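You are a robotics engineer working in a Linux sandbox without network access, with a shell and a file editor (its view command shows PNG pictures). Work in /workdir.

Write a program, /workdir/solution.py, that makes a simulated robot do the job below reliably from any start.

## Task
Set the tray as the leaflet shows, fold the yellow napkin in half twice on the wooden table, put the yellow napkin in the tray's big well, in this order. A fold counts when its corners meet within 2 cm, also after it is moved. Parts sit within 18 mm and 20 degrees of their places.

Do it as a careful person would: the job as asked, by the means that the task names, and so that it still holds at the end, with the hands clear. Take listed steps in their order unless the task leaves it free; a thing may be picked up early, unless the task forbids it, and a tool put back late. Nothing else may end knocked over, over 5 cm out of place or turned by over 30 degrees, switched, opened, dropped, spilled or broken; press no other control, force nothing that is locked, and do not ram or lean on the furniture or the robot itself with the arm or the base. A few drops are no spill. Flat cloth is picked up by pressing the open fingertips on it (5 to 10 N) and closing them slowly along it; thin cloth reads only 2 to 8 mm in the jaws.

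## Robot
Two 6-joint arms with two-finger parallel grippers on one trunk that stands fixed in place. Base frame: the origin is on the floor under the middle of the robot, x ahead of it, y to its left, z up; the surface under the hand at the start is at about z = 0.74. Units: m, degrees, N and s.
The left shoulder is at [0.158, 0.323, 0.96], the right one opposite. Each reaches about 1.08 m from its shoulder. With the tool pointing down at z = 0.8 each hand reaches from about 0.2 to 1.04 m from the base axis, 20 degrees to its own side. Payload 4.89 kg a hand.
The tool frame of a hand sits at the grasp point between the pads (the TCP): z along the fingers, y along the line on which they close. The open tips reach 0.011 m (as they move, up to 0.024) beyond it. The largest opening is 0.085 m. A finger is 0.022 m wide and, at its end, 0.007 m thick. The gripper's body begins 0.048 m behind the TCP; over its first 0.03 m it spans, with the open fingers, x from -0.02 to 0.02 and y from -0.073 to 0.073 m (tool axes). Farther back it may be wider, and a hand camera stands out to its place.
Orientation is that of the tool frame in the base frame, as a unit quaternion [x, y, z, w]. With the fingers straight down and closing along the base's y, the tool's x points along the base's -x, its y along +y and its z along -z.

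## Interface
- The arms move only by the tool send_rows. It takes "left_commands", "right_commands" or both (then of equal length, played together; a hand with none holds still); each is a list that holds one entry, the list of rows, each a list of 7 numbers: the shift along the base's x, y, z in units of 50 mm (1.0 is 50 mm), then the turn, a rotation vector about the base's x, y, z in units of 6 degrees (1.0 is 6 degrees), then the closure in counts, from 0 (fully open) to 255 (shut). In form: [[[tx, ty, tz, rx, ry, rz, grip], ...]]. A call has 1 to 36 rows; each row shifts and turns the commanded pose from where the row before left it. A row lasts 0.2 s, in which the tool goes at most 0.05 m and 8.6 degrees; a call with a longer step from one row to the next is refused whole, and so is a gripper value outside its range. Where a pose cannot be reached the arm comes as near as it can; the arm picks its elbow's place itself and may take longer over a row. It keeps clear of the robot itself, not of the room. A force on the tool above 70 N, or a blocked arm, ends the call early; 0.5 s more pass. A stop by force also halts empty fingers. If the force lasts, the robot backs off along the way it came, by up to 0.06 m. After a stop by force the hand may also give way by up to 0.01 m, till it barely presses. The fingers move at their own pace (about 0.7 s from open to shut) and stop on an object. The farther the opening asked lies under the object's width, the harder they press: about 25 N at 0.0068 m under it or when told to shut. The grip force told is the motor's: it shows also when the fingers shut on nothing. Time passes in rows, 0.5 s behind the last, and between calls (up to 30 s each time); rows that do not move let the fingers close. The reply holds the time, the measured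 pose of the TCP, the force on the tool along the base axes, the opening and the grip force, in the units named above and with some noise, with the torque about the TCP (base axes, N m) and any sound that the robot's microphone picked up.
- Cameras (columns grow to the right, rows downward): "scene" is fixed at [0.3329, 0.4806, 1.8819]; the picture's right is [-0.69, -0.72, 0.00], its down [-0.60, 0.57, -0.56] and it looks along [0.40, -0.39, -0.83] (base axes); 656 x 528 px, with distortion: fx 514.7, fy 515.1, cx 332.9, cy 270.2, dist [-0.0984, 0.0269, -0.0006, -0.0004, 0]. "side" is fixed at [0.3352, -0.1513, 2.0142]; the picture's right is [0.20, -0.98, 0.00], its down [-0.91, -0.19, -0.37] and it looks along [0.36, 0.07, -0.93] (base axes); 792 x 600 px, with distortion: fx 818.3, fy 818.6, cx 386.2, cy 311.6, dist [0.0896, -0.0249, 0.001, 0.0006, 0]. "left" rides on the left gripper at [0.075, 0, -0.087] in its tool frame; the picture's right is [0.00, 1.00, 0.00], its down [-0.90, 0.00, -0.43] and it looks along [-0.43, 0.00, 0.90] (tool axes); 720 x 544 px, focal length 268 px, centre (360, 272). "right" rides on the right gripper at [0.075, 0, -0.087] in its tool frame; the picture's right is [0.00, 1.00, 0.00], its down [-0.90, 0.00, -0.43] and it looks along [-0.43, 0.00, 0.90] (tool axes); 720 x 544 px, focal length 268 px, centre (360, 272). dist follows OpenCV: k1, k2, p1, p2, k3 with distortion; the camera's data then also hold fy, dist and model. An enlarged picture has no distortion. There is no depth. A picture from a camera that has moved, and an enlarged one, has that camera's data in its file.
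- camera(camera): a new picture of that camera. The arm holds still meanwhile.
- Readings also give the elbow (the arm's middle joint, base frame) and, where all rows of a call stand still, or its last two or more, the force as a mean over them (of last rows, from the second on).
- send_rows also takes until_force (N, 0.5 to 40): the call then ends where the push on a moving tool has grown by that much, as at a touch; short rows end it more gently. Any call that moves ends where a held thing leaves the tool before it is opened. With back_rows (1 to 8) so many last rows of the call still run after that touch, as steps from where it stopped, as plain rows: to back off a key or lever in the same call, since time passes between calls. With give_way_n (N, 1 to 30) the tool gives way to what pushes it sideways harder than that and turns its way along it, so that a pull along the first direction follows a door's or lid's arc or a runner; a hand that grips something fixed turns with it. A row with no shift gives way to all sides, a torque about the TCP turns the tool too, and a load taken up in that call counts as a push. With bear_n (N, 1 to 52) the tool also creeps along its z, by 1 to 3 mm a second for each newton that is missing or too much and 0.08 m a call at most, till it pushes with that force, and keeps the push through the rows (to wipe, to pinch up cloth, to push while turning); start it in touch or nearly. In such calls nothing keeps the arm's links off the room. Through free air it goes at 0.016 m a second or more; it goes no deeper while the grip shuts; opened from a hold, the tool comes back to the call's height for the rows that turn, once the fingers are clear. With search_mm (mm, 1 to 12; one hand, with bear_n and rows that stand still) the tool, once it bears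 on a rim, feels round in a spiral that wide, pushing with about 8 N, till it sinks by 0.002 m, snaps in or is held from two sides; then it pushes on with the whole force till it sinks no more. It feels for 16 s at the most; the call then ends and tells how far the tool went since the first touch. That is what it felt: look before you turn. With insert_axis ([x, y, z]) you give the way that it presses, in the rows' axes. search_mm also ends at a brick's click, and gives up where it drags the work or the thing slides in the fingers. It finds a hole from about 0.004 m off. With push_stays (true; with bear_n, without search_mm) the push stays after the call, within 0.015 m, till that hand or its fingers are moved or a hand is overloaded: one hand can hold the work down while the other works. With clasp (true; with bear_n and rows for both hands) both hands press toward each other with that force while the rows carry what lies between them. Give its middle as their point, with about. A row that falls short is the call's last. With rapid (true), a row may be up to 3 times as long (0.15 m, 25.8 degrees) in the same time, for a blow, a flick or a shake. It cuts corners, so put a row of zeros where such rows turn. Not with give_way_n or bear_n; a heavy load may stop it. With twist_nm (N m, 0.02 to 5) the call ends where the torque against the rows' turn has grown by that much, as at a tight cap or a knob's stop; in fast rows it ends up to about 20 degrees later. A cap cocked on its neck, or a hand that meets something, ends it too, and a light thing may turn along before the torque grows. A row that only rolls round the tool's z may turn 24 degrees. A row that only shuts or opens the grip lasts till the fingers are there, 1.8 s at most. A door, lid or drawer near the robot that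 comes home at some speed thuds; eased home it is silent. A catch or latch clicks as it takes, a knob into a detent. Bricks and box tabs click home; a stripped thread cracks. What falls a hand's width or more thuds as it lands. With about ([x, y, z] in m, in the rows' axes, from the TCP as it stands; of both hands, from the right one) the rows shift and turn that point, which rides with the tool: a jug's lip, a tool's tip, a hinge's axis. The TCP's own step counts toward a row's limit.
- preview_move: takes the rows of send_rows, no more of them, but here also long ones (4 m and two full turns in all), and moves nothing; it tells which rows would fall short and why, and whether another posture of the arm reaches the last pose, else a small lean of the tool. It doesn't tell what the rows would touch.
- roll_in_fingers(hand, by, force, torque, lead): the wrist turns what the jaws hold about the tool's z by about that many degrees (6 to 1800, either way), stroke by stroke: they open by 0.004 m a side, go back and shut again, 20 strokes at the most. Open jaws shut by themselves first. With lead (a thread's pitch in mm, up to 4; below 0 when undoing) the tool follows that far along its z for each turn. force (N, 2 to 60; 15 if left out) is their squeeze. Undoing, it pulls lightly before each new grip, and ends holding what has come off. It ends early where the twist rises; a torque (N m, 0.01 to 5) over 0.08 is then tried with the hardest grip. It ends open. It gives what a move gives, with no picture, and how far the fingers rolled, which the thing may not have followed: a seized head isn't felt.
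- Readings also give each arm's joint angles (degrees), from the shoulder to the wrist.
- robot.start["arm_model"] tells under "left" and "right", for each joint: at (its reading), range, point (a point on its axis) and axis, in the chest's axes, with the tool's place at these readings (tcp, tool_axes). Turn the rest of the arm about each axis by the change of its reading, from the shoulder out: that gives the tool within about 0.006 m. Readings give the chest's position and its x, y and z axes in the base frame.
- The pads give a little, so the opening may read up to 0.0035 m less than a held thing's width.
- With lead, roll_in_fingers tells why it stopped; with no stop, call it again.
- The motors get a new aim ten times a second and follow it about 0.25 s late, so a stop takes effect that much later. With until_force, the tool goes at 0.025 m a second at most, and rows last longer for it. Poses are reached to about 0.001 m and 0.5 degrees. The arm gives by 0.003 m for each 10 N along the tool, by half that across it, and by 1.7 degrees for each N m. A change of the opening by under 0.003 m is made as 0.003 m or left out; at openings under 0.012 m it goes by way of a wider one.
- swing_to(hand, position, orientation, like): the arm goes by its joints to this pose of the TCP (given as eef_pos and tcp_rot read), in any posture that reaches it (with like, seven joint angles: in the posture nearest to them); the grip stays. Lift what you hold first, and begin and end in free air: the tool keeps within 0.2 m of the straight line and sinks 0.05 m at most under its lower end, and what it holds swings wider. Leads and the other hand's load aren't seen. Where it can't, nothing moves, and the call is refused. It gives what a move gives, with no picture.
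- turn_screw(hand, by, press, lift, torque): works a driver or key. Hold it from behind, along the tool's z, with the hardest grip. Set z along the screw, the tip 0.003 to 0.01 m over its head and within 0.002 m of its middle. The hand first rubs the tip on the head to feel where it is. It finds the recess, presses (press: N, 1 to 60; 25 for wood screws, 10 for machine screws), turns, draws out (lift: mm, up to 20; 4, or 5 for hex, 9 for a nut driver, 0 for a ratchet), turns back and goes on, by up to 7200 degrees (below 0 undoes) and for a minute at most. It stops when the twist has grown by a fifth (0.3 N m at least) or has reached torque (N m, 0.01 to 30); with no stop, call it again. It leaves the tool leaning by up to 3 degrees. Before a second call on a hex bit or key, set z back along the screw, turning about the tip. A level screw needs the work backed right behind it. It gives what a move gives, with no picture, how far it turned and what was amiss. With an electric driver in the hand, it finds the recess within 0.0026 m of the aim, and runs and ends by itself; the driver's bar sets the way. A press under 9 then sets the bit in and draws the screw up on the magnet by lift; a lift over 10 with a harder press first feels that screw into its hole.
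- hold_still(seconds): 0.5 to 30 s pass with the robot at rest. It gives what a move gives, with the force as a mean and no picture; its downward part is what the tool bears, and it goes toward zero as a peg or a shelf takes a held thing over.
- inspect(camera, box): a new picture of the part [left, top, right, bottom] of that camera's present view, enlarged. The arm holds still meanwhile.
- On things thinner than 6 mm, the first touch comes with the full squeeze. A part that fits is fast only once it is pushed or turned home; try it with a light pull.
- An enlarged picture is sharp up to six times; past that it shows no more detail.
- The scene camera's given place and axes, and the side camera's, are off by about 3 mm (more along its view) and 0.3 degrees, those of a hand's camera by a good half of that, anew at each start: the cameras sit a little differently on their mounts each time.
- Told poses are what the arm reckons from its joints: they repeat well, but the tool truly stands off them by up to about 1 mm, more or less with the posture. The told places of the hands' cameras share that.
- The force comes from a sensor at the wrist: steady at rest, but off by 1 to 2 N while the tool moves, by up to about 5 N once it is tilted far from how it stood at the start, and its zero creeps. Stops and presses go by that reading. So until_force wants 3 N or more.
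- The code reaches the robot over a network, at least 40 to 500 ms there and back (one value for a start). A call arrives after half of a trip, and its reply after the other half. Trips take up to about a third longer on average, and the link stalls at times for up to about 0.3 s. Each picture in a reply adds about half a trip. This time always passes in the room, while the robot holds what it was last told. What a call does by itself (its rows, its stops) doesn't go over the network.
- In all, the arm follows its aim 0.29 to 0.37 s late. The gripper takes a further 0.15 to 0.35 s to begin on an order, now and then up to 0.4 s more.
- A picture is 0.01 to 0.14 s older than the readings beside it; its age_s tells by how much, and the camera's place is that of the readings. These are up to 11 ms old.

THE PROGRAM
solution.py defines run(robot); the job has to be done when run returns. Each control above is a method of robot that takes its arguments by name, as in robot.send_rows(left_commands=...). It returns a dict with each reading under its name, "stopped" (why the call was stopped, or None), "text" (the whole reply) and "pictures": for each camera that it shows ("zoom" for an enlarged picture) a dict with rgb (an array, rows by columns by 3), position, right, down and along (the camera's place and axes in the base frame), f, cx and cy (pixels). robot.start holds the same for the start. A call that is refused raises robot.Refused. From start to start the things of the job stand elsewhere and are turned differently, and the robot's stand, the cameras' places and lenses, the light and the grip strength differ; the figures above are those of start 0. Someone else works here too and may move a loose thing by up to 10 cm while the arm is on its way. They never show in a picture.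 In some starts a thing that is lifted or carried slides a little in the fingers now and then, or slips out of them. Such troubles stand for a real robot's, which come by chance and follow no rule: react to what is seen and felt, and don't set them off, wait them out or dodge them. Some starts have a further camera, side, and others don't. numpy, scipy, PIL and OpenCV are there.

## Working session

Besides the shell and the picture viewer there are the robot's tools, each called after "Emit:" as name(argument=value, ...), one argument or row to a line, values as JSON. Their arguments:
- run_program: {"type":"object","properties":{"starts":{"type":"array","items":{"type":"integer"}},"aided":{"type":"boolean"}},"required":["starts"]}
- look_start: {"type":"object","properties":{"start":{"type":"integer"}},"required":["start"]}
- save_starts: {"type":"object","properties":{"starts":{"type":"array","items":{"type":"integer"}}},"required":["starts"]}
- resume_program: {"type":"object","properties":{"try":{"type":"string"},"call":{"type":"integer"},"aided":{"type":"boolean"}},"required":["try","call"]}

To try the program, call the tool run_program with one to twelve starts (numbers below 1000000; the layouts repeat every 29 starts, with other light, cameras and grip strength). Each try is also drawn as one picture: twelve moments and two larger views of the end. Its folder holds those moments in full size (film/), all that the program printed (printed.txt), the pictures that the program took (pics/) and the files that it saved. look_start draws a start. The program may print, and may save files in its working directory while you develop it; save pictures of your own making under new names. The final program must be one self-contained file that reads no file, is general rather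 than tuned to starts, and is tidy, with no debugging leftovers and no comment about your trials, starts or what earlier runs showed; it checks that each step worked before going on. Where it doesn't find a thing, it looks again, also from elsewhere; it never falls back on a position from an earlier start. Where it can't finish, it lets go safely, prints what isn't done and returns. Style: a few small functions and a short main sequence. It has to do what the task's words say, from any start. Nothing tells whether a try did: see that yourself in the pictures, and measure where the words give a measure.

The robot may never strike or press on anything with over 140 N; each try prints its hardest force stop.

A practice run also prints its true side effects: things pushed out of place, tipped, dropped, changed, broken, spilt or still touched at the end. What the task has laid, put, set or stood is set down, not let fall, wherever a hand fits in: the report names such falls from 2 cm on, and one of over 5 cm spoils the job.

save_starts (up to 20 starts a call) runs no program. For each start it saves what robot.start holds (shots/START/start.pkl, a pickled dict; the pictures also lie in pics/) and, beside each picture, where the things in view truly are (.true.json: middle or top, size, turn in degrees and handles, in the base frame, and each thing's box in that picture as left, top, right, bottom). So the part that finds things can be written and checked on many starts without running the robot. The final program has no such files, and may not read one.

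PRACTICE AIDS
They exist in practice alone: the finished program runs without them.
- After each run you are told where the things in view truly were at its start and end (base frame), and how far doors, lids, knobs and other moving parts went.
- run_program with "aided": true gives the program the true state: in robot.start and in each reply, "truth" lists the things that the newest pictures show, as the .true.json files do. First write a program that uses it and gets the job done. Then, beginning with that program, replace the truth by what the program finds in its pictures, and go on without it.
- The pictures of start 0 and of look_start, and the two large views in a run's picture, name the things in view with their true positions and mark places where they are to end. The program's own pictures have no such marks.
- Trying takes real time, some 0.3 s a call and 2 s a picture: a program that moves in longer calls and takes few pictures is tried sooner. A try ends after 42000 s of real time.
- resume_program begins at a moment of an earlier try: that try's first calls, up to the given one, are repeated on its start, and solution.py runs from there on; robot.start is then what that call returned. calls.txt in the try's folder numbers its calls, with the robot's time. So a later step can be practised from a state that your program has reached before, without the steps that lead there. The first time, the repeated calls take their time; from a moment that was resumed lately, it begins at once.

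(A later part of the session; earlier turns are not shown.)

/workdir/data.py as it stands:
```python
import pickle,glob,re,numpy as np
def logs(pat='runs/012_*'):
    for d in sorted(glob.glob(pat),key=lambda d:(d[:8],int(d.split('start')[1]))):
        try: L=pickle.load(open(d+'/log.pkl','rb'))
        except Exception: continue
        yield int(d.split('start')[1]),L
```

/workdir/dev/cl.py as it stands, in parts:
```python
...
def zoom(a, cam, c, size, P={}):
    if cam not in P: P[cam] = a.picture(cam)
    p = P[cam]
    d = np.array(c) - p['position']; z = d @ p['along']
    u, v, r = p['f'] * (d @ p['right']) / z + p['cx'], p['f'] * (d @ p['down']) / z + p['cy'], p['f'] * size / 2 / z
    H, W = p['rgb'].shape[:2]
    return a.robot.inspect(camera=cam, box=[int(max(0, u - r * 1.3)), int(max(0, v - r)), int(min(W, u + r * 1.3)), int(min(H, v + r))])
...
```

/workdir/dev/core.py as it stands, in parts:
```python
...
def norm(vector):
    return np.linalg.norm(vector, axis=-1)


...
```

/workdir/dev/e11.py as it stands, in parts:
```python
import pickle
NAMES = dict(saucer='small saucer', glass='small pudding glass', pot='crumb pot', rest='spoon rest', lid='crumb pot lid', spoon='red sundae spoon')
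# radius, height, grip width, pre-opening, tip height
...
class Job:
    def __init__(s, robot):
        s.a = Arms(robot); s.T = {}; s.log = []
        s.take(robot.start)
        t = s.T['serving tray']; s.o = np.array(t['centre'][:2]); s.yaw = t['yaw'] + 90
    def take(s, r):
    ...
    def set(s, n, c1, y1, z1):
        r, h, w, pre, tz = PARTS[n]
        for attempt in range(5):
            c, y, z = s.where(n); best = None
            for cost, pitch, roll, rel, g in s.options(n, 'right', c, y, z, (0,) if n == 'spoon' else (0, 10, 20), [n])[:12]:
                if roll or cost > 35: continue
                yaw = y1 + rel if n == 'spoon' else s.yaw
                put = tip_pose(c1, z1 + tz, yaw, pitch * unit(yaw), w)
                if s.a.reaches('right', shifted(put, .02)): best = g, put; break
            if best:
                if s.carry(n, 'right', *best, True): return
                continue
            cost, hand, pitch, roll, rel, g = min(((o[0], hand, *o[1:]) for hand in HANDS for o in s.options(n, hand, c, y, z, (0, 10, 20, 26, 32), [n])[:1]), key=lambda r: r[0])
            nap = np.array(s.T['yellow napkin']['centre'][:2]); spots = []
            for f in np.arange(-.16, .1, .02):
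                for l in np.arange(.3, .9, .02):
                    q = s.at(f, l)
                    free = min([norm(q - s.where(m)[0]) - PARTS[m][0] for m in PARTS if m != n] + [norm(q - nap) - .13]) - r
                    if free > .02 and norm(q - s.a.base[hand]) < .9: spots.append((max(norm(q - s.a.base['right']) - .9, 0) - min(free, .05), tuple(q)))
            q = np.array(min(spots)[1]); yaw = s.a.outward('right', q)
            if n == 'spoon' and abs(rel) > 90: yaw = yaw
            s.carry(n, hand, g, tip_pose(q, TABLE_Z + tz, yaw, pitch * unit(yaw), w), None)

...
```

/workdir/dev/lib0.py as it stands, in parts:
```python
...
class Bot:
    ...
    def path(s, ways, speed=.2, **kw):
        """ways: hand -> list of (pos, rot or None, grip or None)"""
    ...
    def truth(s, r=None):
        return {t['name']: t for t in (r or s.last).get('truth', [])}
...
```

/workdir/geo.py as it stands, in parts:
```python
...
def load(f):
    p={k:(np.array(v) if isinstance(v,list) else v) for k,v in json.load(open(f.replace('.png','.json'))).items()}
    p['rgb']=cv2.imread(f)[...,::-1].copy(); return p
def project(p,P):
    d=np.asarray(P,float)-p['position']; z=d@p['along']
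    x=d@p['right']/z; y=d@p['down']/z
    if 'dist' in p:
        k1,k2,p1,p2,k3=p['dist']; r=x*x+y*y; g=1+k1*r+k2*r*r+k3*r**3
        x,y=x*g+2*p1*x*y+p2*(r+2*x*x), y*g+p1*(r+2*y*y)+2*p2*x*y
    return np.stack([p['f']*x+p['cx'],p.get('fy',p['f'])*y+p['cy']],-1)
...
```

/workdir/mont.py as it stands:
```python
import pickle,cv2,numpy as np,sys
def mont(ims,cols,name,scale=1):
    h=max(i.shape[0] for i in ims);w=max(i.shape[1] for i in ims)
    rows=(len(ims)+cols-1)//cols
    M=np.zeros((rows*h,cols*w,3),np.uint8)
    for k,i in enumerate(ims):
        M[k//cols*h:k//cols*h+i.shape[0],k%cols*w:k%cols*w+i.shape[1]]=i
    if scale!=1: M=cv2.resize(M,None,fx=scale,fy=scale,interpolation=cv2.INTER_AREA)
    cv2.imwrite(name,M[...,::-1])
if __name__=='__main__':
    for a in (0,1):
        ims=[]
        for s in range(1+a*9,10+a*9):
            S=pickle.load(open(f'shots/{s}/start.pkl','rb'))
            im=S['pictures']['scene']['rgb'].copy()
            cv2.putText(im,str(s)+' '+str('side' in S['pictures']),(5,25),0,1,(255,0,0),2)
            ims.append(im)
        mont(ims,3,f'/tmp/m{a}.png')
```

View /tmp/a.png

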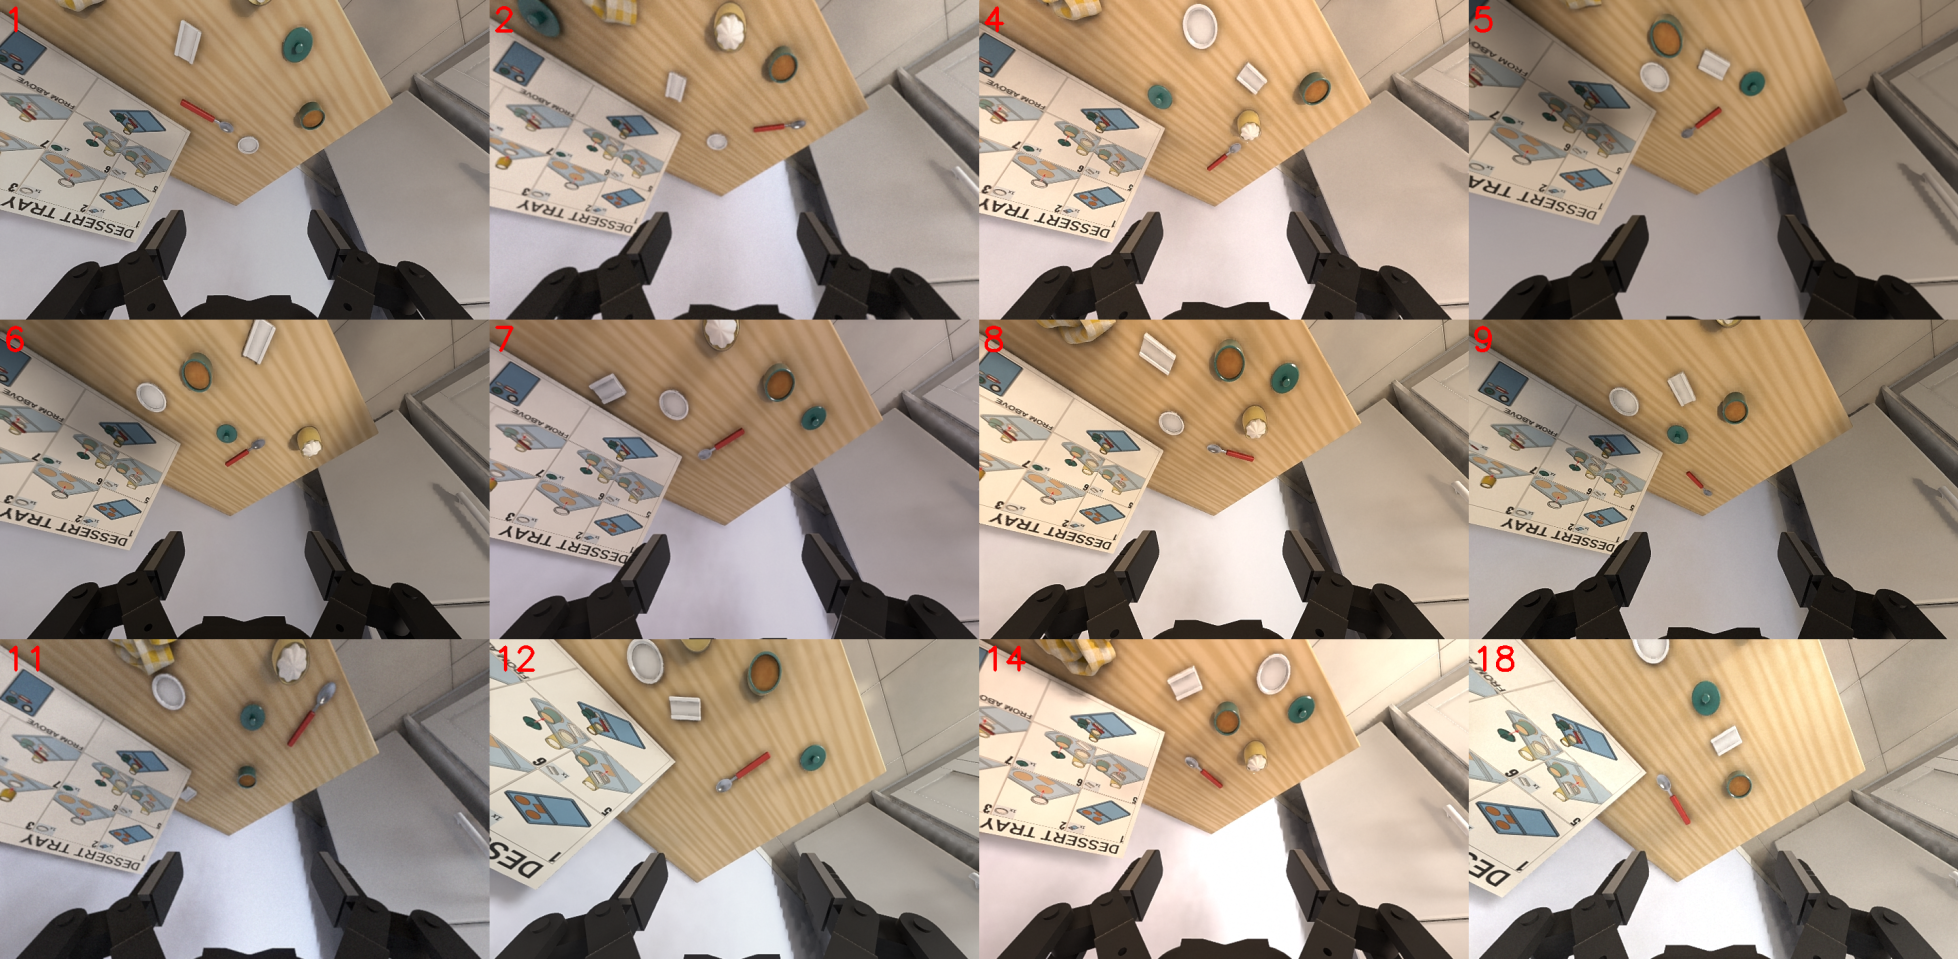

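```bash
cd /workdir; cat > /tmp/n.py <<'E'
import sys; sys.path.insert(0,'/workdir')
from data import *; from geo import *; from mont import mont; from tr import truth
rng=np.random.default_rng(0)
def disc(c,r,z,n=60):
    a=rng.uniform(0,6.3,n); q=r*np.sqrt(rng.uniform(0,1,n)); return np.c_[c[0]+q*np.cos(a),c[1]+q*np.sin(a),np.full(n,z)]
out={}
for s,L in logs():
    T=truth(s)
    for l in L:
        p=l['pic']; im=np.log(cv2.GaussianBlur(p['rgb'],(0,0),.7).astype(float)+4)
        def samp(P):
            uv=project(p,P); ok=(uv[:,0]>1)&(uv[:,0]<718)&(uv[:,1]>1)&(uv[:,1]<295)&((P-p['position'])@p['along']>.03)
            uv=uv[ok].round().astype(int); return im[uv[:,1],uv[:,0]]
        t=T['serving tray']; y=np.radians(t['yaw']+90); F=np.array([np.cos(y),np.sin(y)]); Lf=np.array([-F[1],F[0]]); o=np.array(t['centre'][:2])
        W=o+rng.uniform(-.2,.09,(3000,1))*F+rng.uniform(.13,.88,(3000,1))*Lf
        ok=np.ones(3000,bool)
        for n,t in T.items():
            if 'centre' in t and 'tray' not in n: ok&=np.linalg.norm(W-t['centre'][:2],axis=1)>(.19 if 'nap' in n else .1 if 'glass' in n or 'sundae' in n else .06)
        w=samp(np.c_[W[ok],np.full(ok.sum(),.74)])
        if len(w)<30: continue
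        ref=np.median(w,0); add=lambda k,v: out.setdefault(k,[]).append(v-ref)
        add('wood',w[:200]); out.setdefault('ref',[]).append(ref[None])
        c=lambda n:T[n]['centre']
        add('saucer',samp(disc(c('small saucer'),.026,.746))); add('rest',samp(disc(c('spoon rest'),.015,.75)))
        add('cream',samp(disc(c('small pudding glass'),.015,.795)))
        g=np.array(c('small pudding glass')); d=p['position'][:2]-g[:2]
        if np.linalg.norm(d)>.12: add('glass',samp(disc(g[:2]+.024*d/np.linalg.norm(d),.004,.765,30)))
        add('crumb',samp(disc(c('crumb pot'),.012,.77))); add('lid',samp(disc(c('crumb pot lid'),.022,.748)))
        t=T['red sundae spoon']; u=np.array([np.cos(np.radians(t['yaw'])),np.sin(np.radians(t['yaw']))])
        add('red',samp(np.concatenate([disc(t['centre'][:2]-k*u,.003,.751,10) for k in (0,.02,.04,.06)])))
        add('bowl',samp(disc(t['centre'][:2]+.05*u,.008,.745,20)))
        add('blue',samp(disc(o-.07*F,.09,.745))); add('mat',samp(disc(o+.13*F+.05*Lf,.025,.745)))
        add('nap',samp(disc(c('yellow napkin'),.06,.76,200)))
S=np.full((800,1600,3),255,np.uint8)
cols=dict(wood=(150,100,50),nap=(200,200,0),saucer=(128,128,128),rest=(0,0,0),cream=(255,150,255),glass=(0,200,0),crumb=(255,128,0),lid=(0,120,100),red=(255,0,0),bowl=(150,0,200),blue=(0,100,255),mat=(120,0,0))
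for i,(k,col) in enumerate(cols.items()):
    v=np.concatenate(out[k]); a=v[:,0]-v[:,1]; b=v[:,1]-v[:,2]; m=v[:,1]
    print(k,len(v),[np.percentile(x,[3,50,97]).round(2).tolist() for x in (a,b,m)])
    for j in rng.permutation(len(v))[:5000]:
        cv2.circle(S,(int(400+a[j]*330),int(450-b[j]*380)),1,col,-1); cv2.circle(S,(int(1250+m[j]*330),int(450-b[j]*380)),1,col,-1)
    cv2.putText(S,k,(5,20+22*i),0,.7,col,2)
v=np.concatenate(out['ref']); print([np.percentile(x,[0,3,50,97,100]).round(2).tolist() for x in (v[:,0]-v[:,1],v[:,1]-v[:,2],np.exp(v[:,1]))])
cv2.imwrite('/tmp/a.png',S[...,::-1])
E
python3 /tmp/n.py
```

```text
wood 20915 [[-0.03, -0.0, 0.03], [-0.06, -0.01, 0.06], [-0.25, 0.0, 0.18]]
nap 9704 [[-0.12, -0.03, 0.09], [-0.19, 0.02, 0.83], [-1.14, -0.11, 0.31]]
saucer 4641 [[-0.16, -0.14, -0.11], [-0.31, -0.27, -0.23], [-0.29, 0.13, 0.4]]
rest 4696 [[-0.17, -0.14, -0.12], [-0.32, -0.27, -0.23], [-0.16, 0.17, 0.45]]
cream 3293 [[-0.2, -0.13, -0.08], [-0.27, -0.23, -0.17], [-0.15, 0.24, 0.49]]
glass 1449 [[-0.05, 0.01, 0.05], [0.07, 0.23, 0.31], [-0.4, -0.18, 0.21]]
crumb 4280 [[0.17, 0.22, 0.26], [0.23, 0.29, 0.35], [-0.84, -0.47, -0.14]]
lid 4124 [[-1.02, -0.61, -0.36], [-0.3, -0.24, -0.18], [-1.09, -0.51, -0.25]]
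red 2261 [[0.36, 0.79, 0.92], [-0.24, -0.18, -0.03], [-1.15, -0.98, -0.57]]
bowl 1116 [[-0.19, -0.16, -0.11], [-0.39, -0.32, -0.23], [-0.56, -0.26, 0.2]]
blue 1700 [[-0.41, -0.38, -0.34], [-0.48, -0.44, -0.41], [-0.33, -0.08, 0.0]]
mat 1610 [[0.21, 0.24, 0.27], [0.14, 0.2, 0.24], [-0.61, -0.51, -0.44]]
[[0.15, 0.16, 0.21, 0.29, 0.3], [0.22, 0.24, 0.31, 0.41, 0.45], [107.0, 115.44, 159.0, 202.04, 212.0]]
```

View /tmp/a.png

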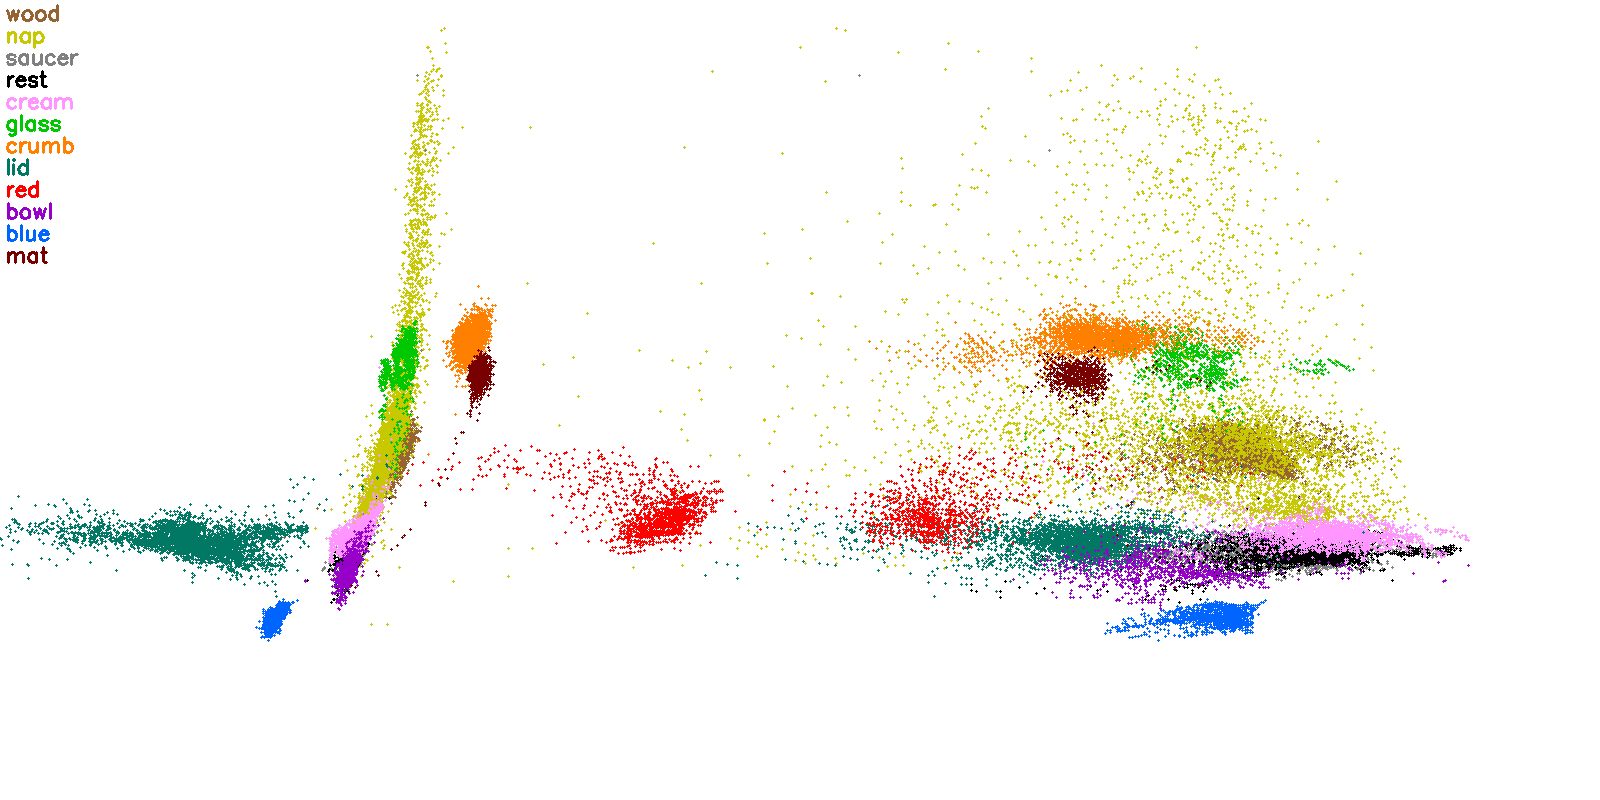

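```bash
cd /workdir; cat > /tmp/n.py <<'E'
import sys; sys.path.insert(0,'/workdir')
from data import *; from geo import *; from mont import mont; from tr import truth
N=dict(saucer='small saucer', glass='small pudding glass', pot='crumb pot', rest='spoon rest', lid='crumb pot lid', spoon='red sundae spoon')
R=dict(saucer=[(.03,.009)],glass=[(.024,0),(.028,.05)],pot=[(.027,0),(.027,.035)],lid=[(.027,.004),(.007,.026)])
ims={k:[] for k in N}
for s,L in logs():
    T=truth(s)
    for l in L:
        if not l['tag'].startswith('pre_'): continue
        n=l['tag'][4:]; t=T[N[n]]; p={k:np.array(v) if isinstance(v,list) else v for k,v in l['pic'].items()}; c=np.array(t['centre'])
        if len(ims[n])>=6: continue
        u=project(p,c); x0,y0=int(u[0])-75,int(u[1])-75
        if y0<0: continue
        im=cv2.resize(p['rgb'][y0:y0+150,x0:x0+150],None,fx=2,fy=2,interpolation=cv2.INTER_CUBIC)
        a=np.linspace(0,6.283,24); y=np.radians(t['yaw']); e=np.array([np.cos(y),np.sin(y),0]); g=np.array([-e[1],e[0],0]); c[2]=.74
        if n in R: P=np.concatenate([c+np.c_[r*np.cos(a),r*np.sin(a),0*a+z] for r,z in R[n]])
        elif n=='rest': P=np.array([c+i*.028*e+j*.018*g+[0,0,z] for i in(-1,1) for j in(-1,1) for z in(0,.013)])
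        else: P=np.array([c+i*e+j*.007*g+[0,0,z] for i in(-.0705,.0145) for j in(-1,1) for z in(0,.012)])
        for q in project(p,P): cv2.circle(im,(int((q[0]-x0)*2+.5),int((q[1]-y0)*2+.5)),1,(0,0,255),-1)
        ims[n].append(im)
mont([i for v in ims.values() for i in (v+[v[0]*0]*6)[:6]],6,'/tmp/a.png')
E
python3 /tmp/n.py
```

```text
(no output)
```

View /tmp/a.png

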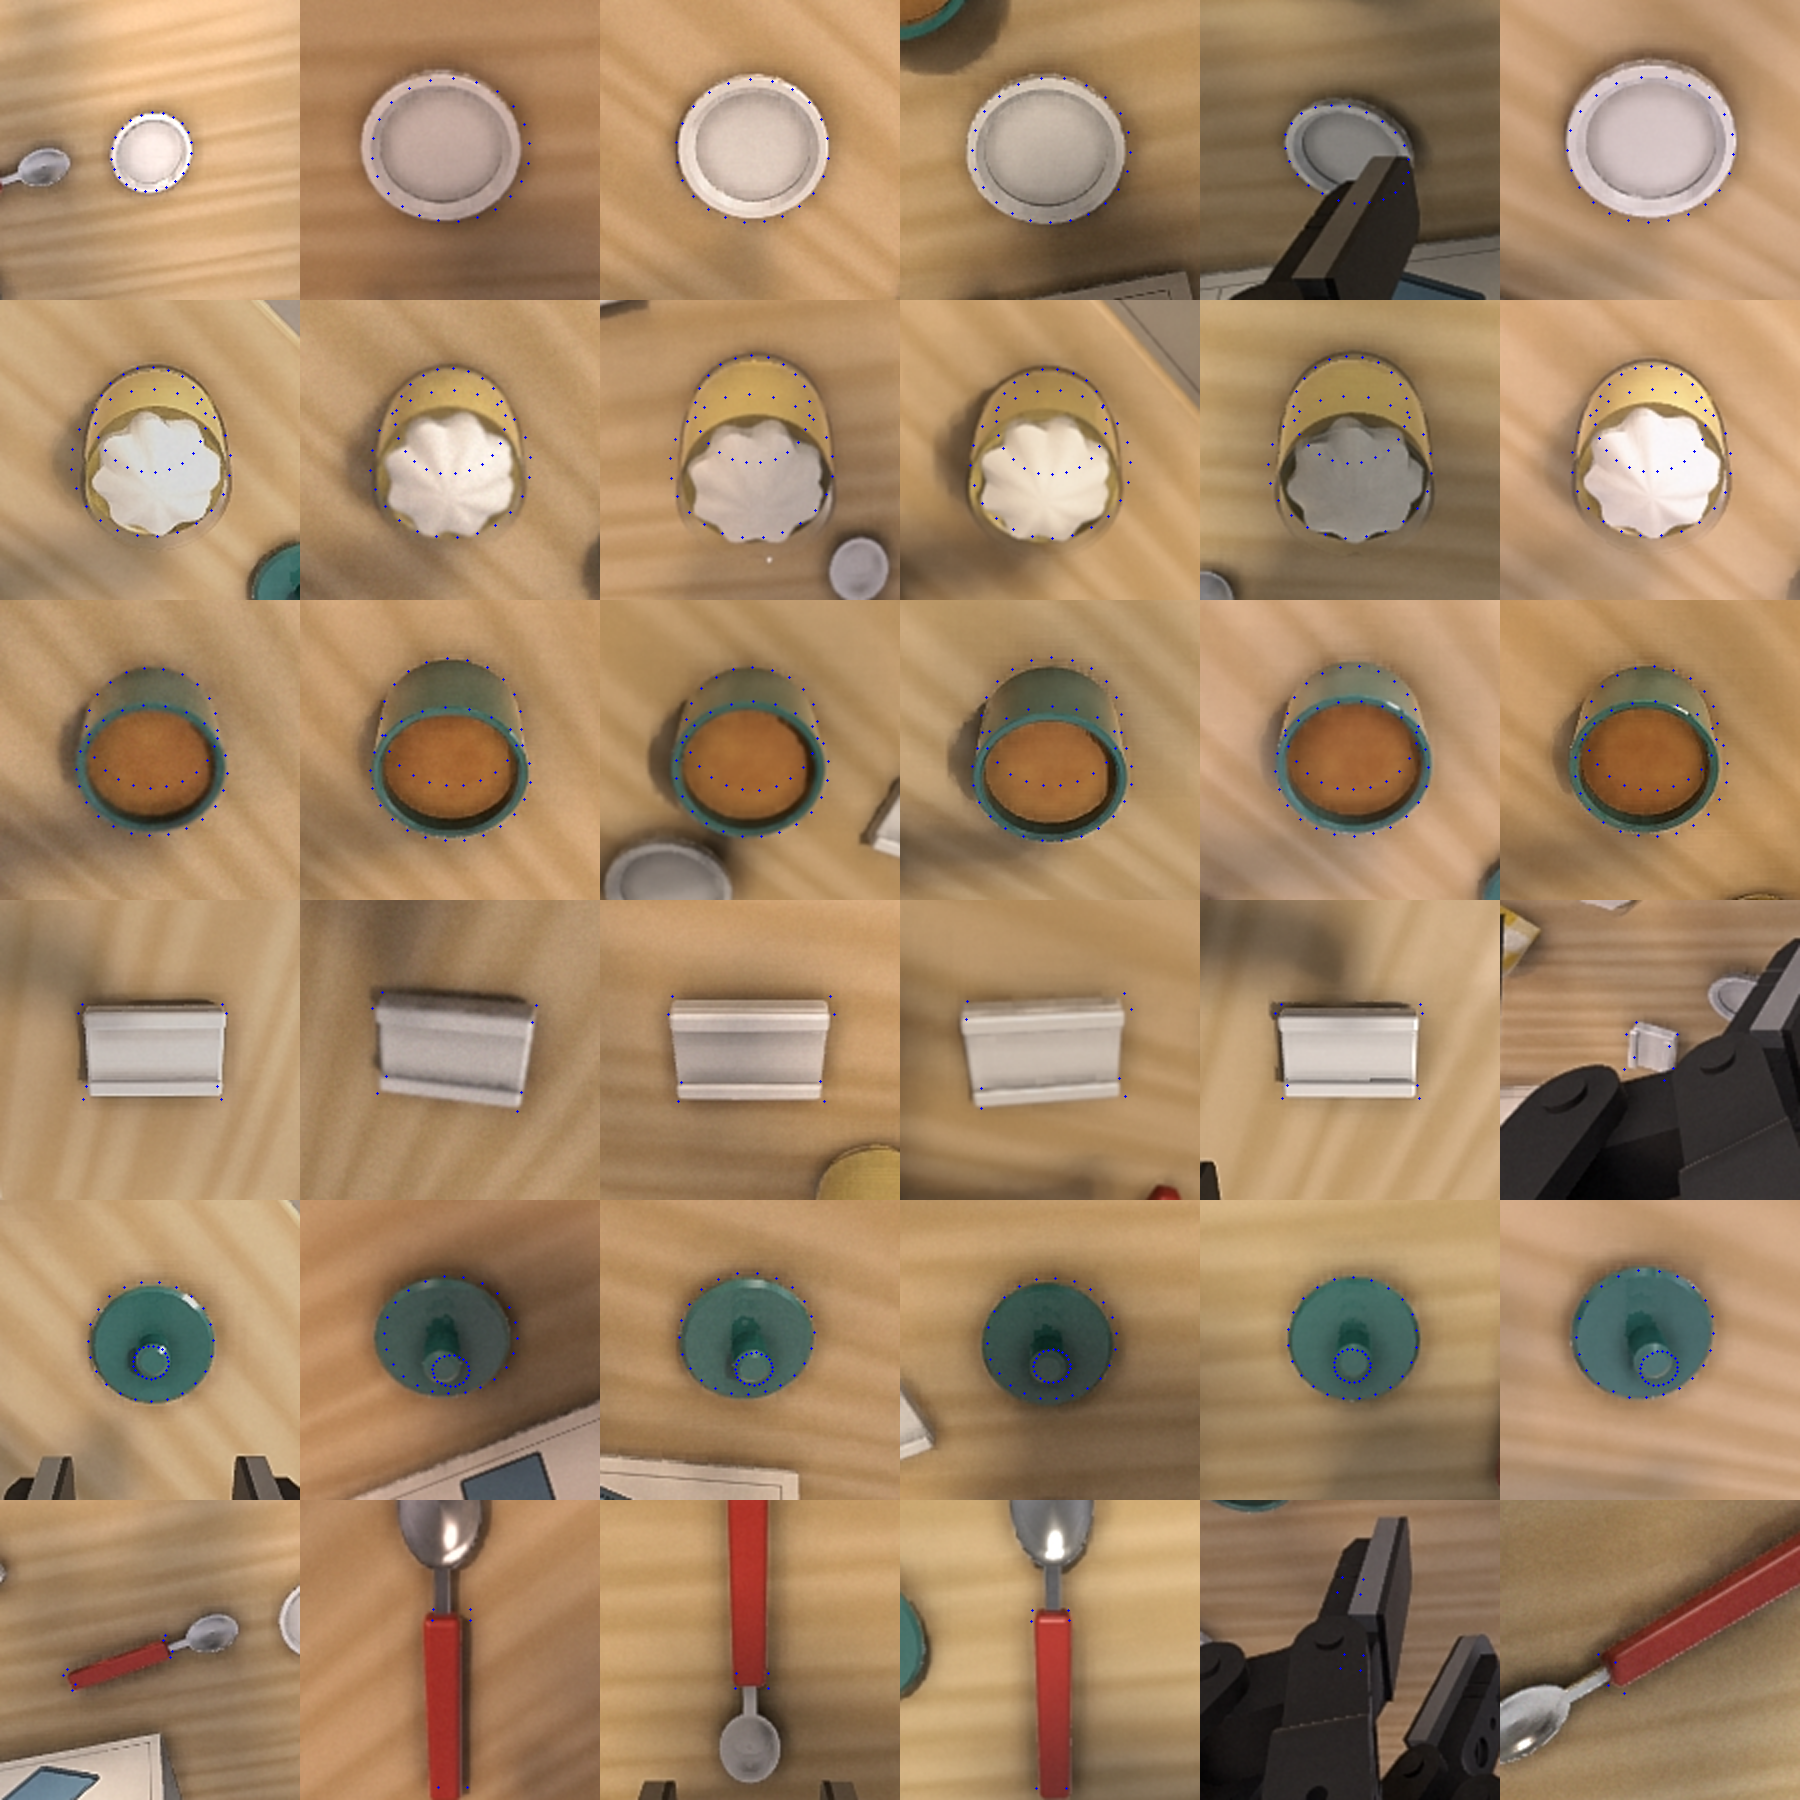

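```bash
cd /workdir; cat > /tmp/n.py <<'E'
import sys; sys.path.insert(0,'/workdir')
import pickle,cv2
from mont import mont
L=pickle.load(open('runs/004_start0/log.pkl','rb'))
ims=[]
for k in ('grip','held','put'):
  for n in ('saucer','glass','pot','rest','lid','spoon'):
    l=[l for l in L if l['tag']==k+'_'+n][-1]
    im=l['pic']['rgb'][130:520,190:530].copy(); cv2.putText(im,l['tag'],(5,25),0,.8,(255,0,0),2); ims.append(im)
mont(ims,6,'/tmp/a.png',.9)
E
python3 /tmp/n.py
```

```text
(no output)
```

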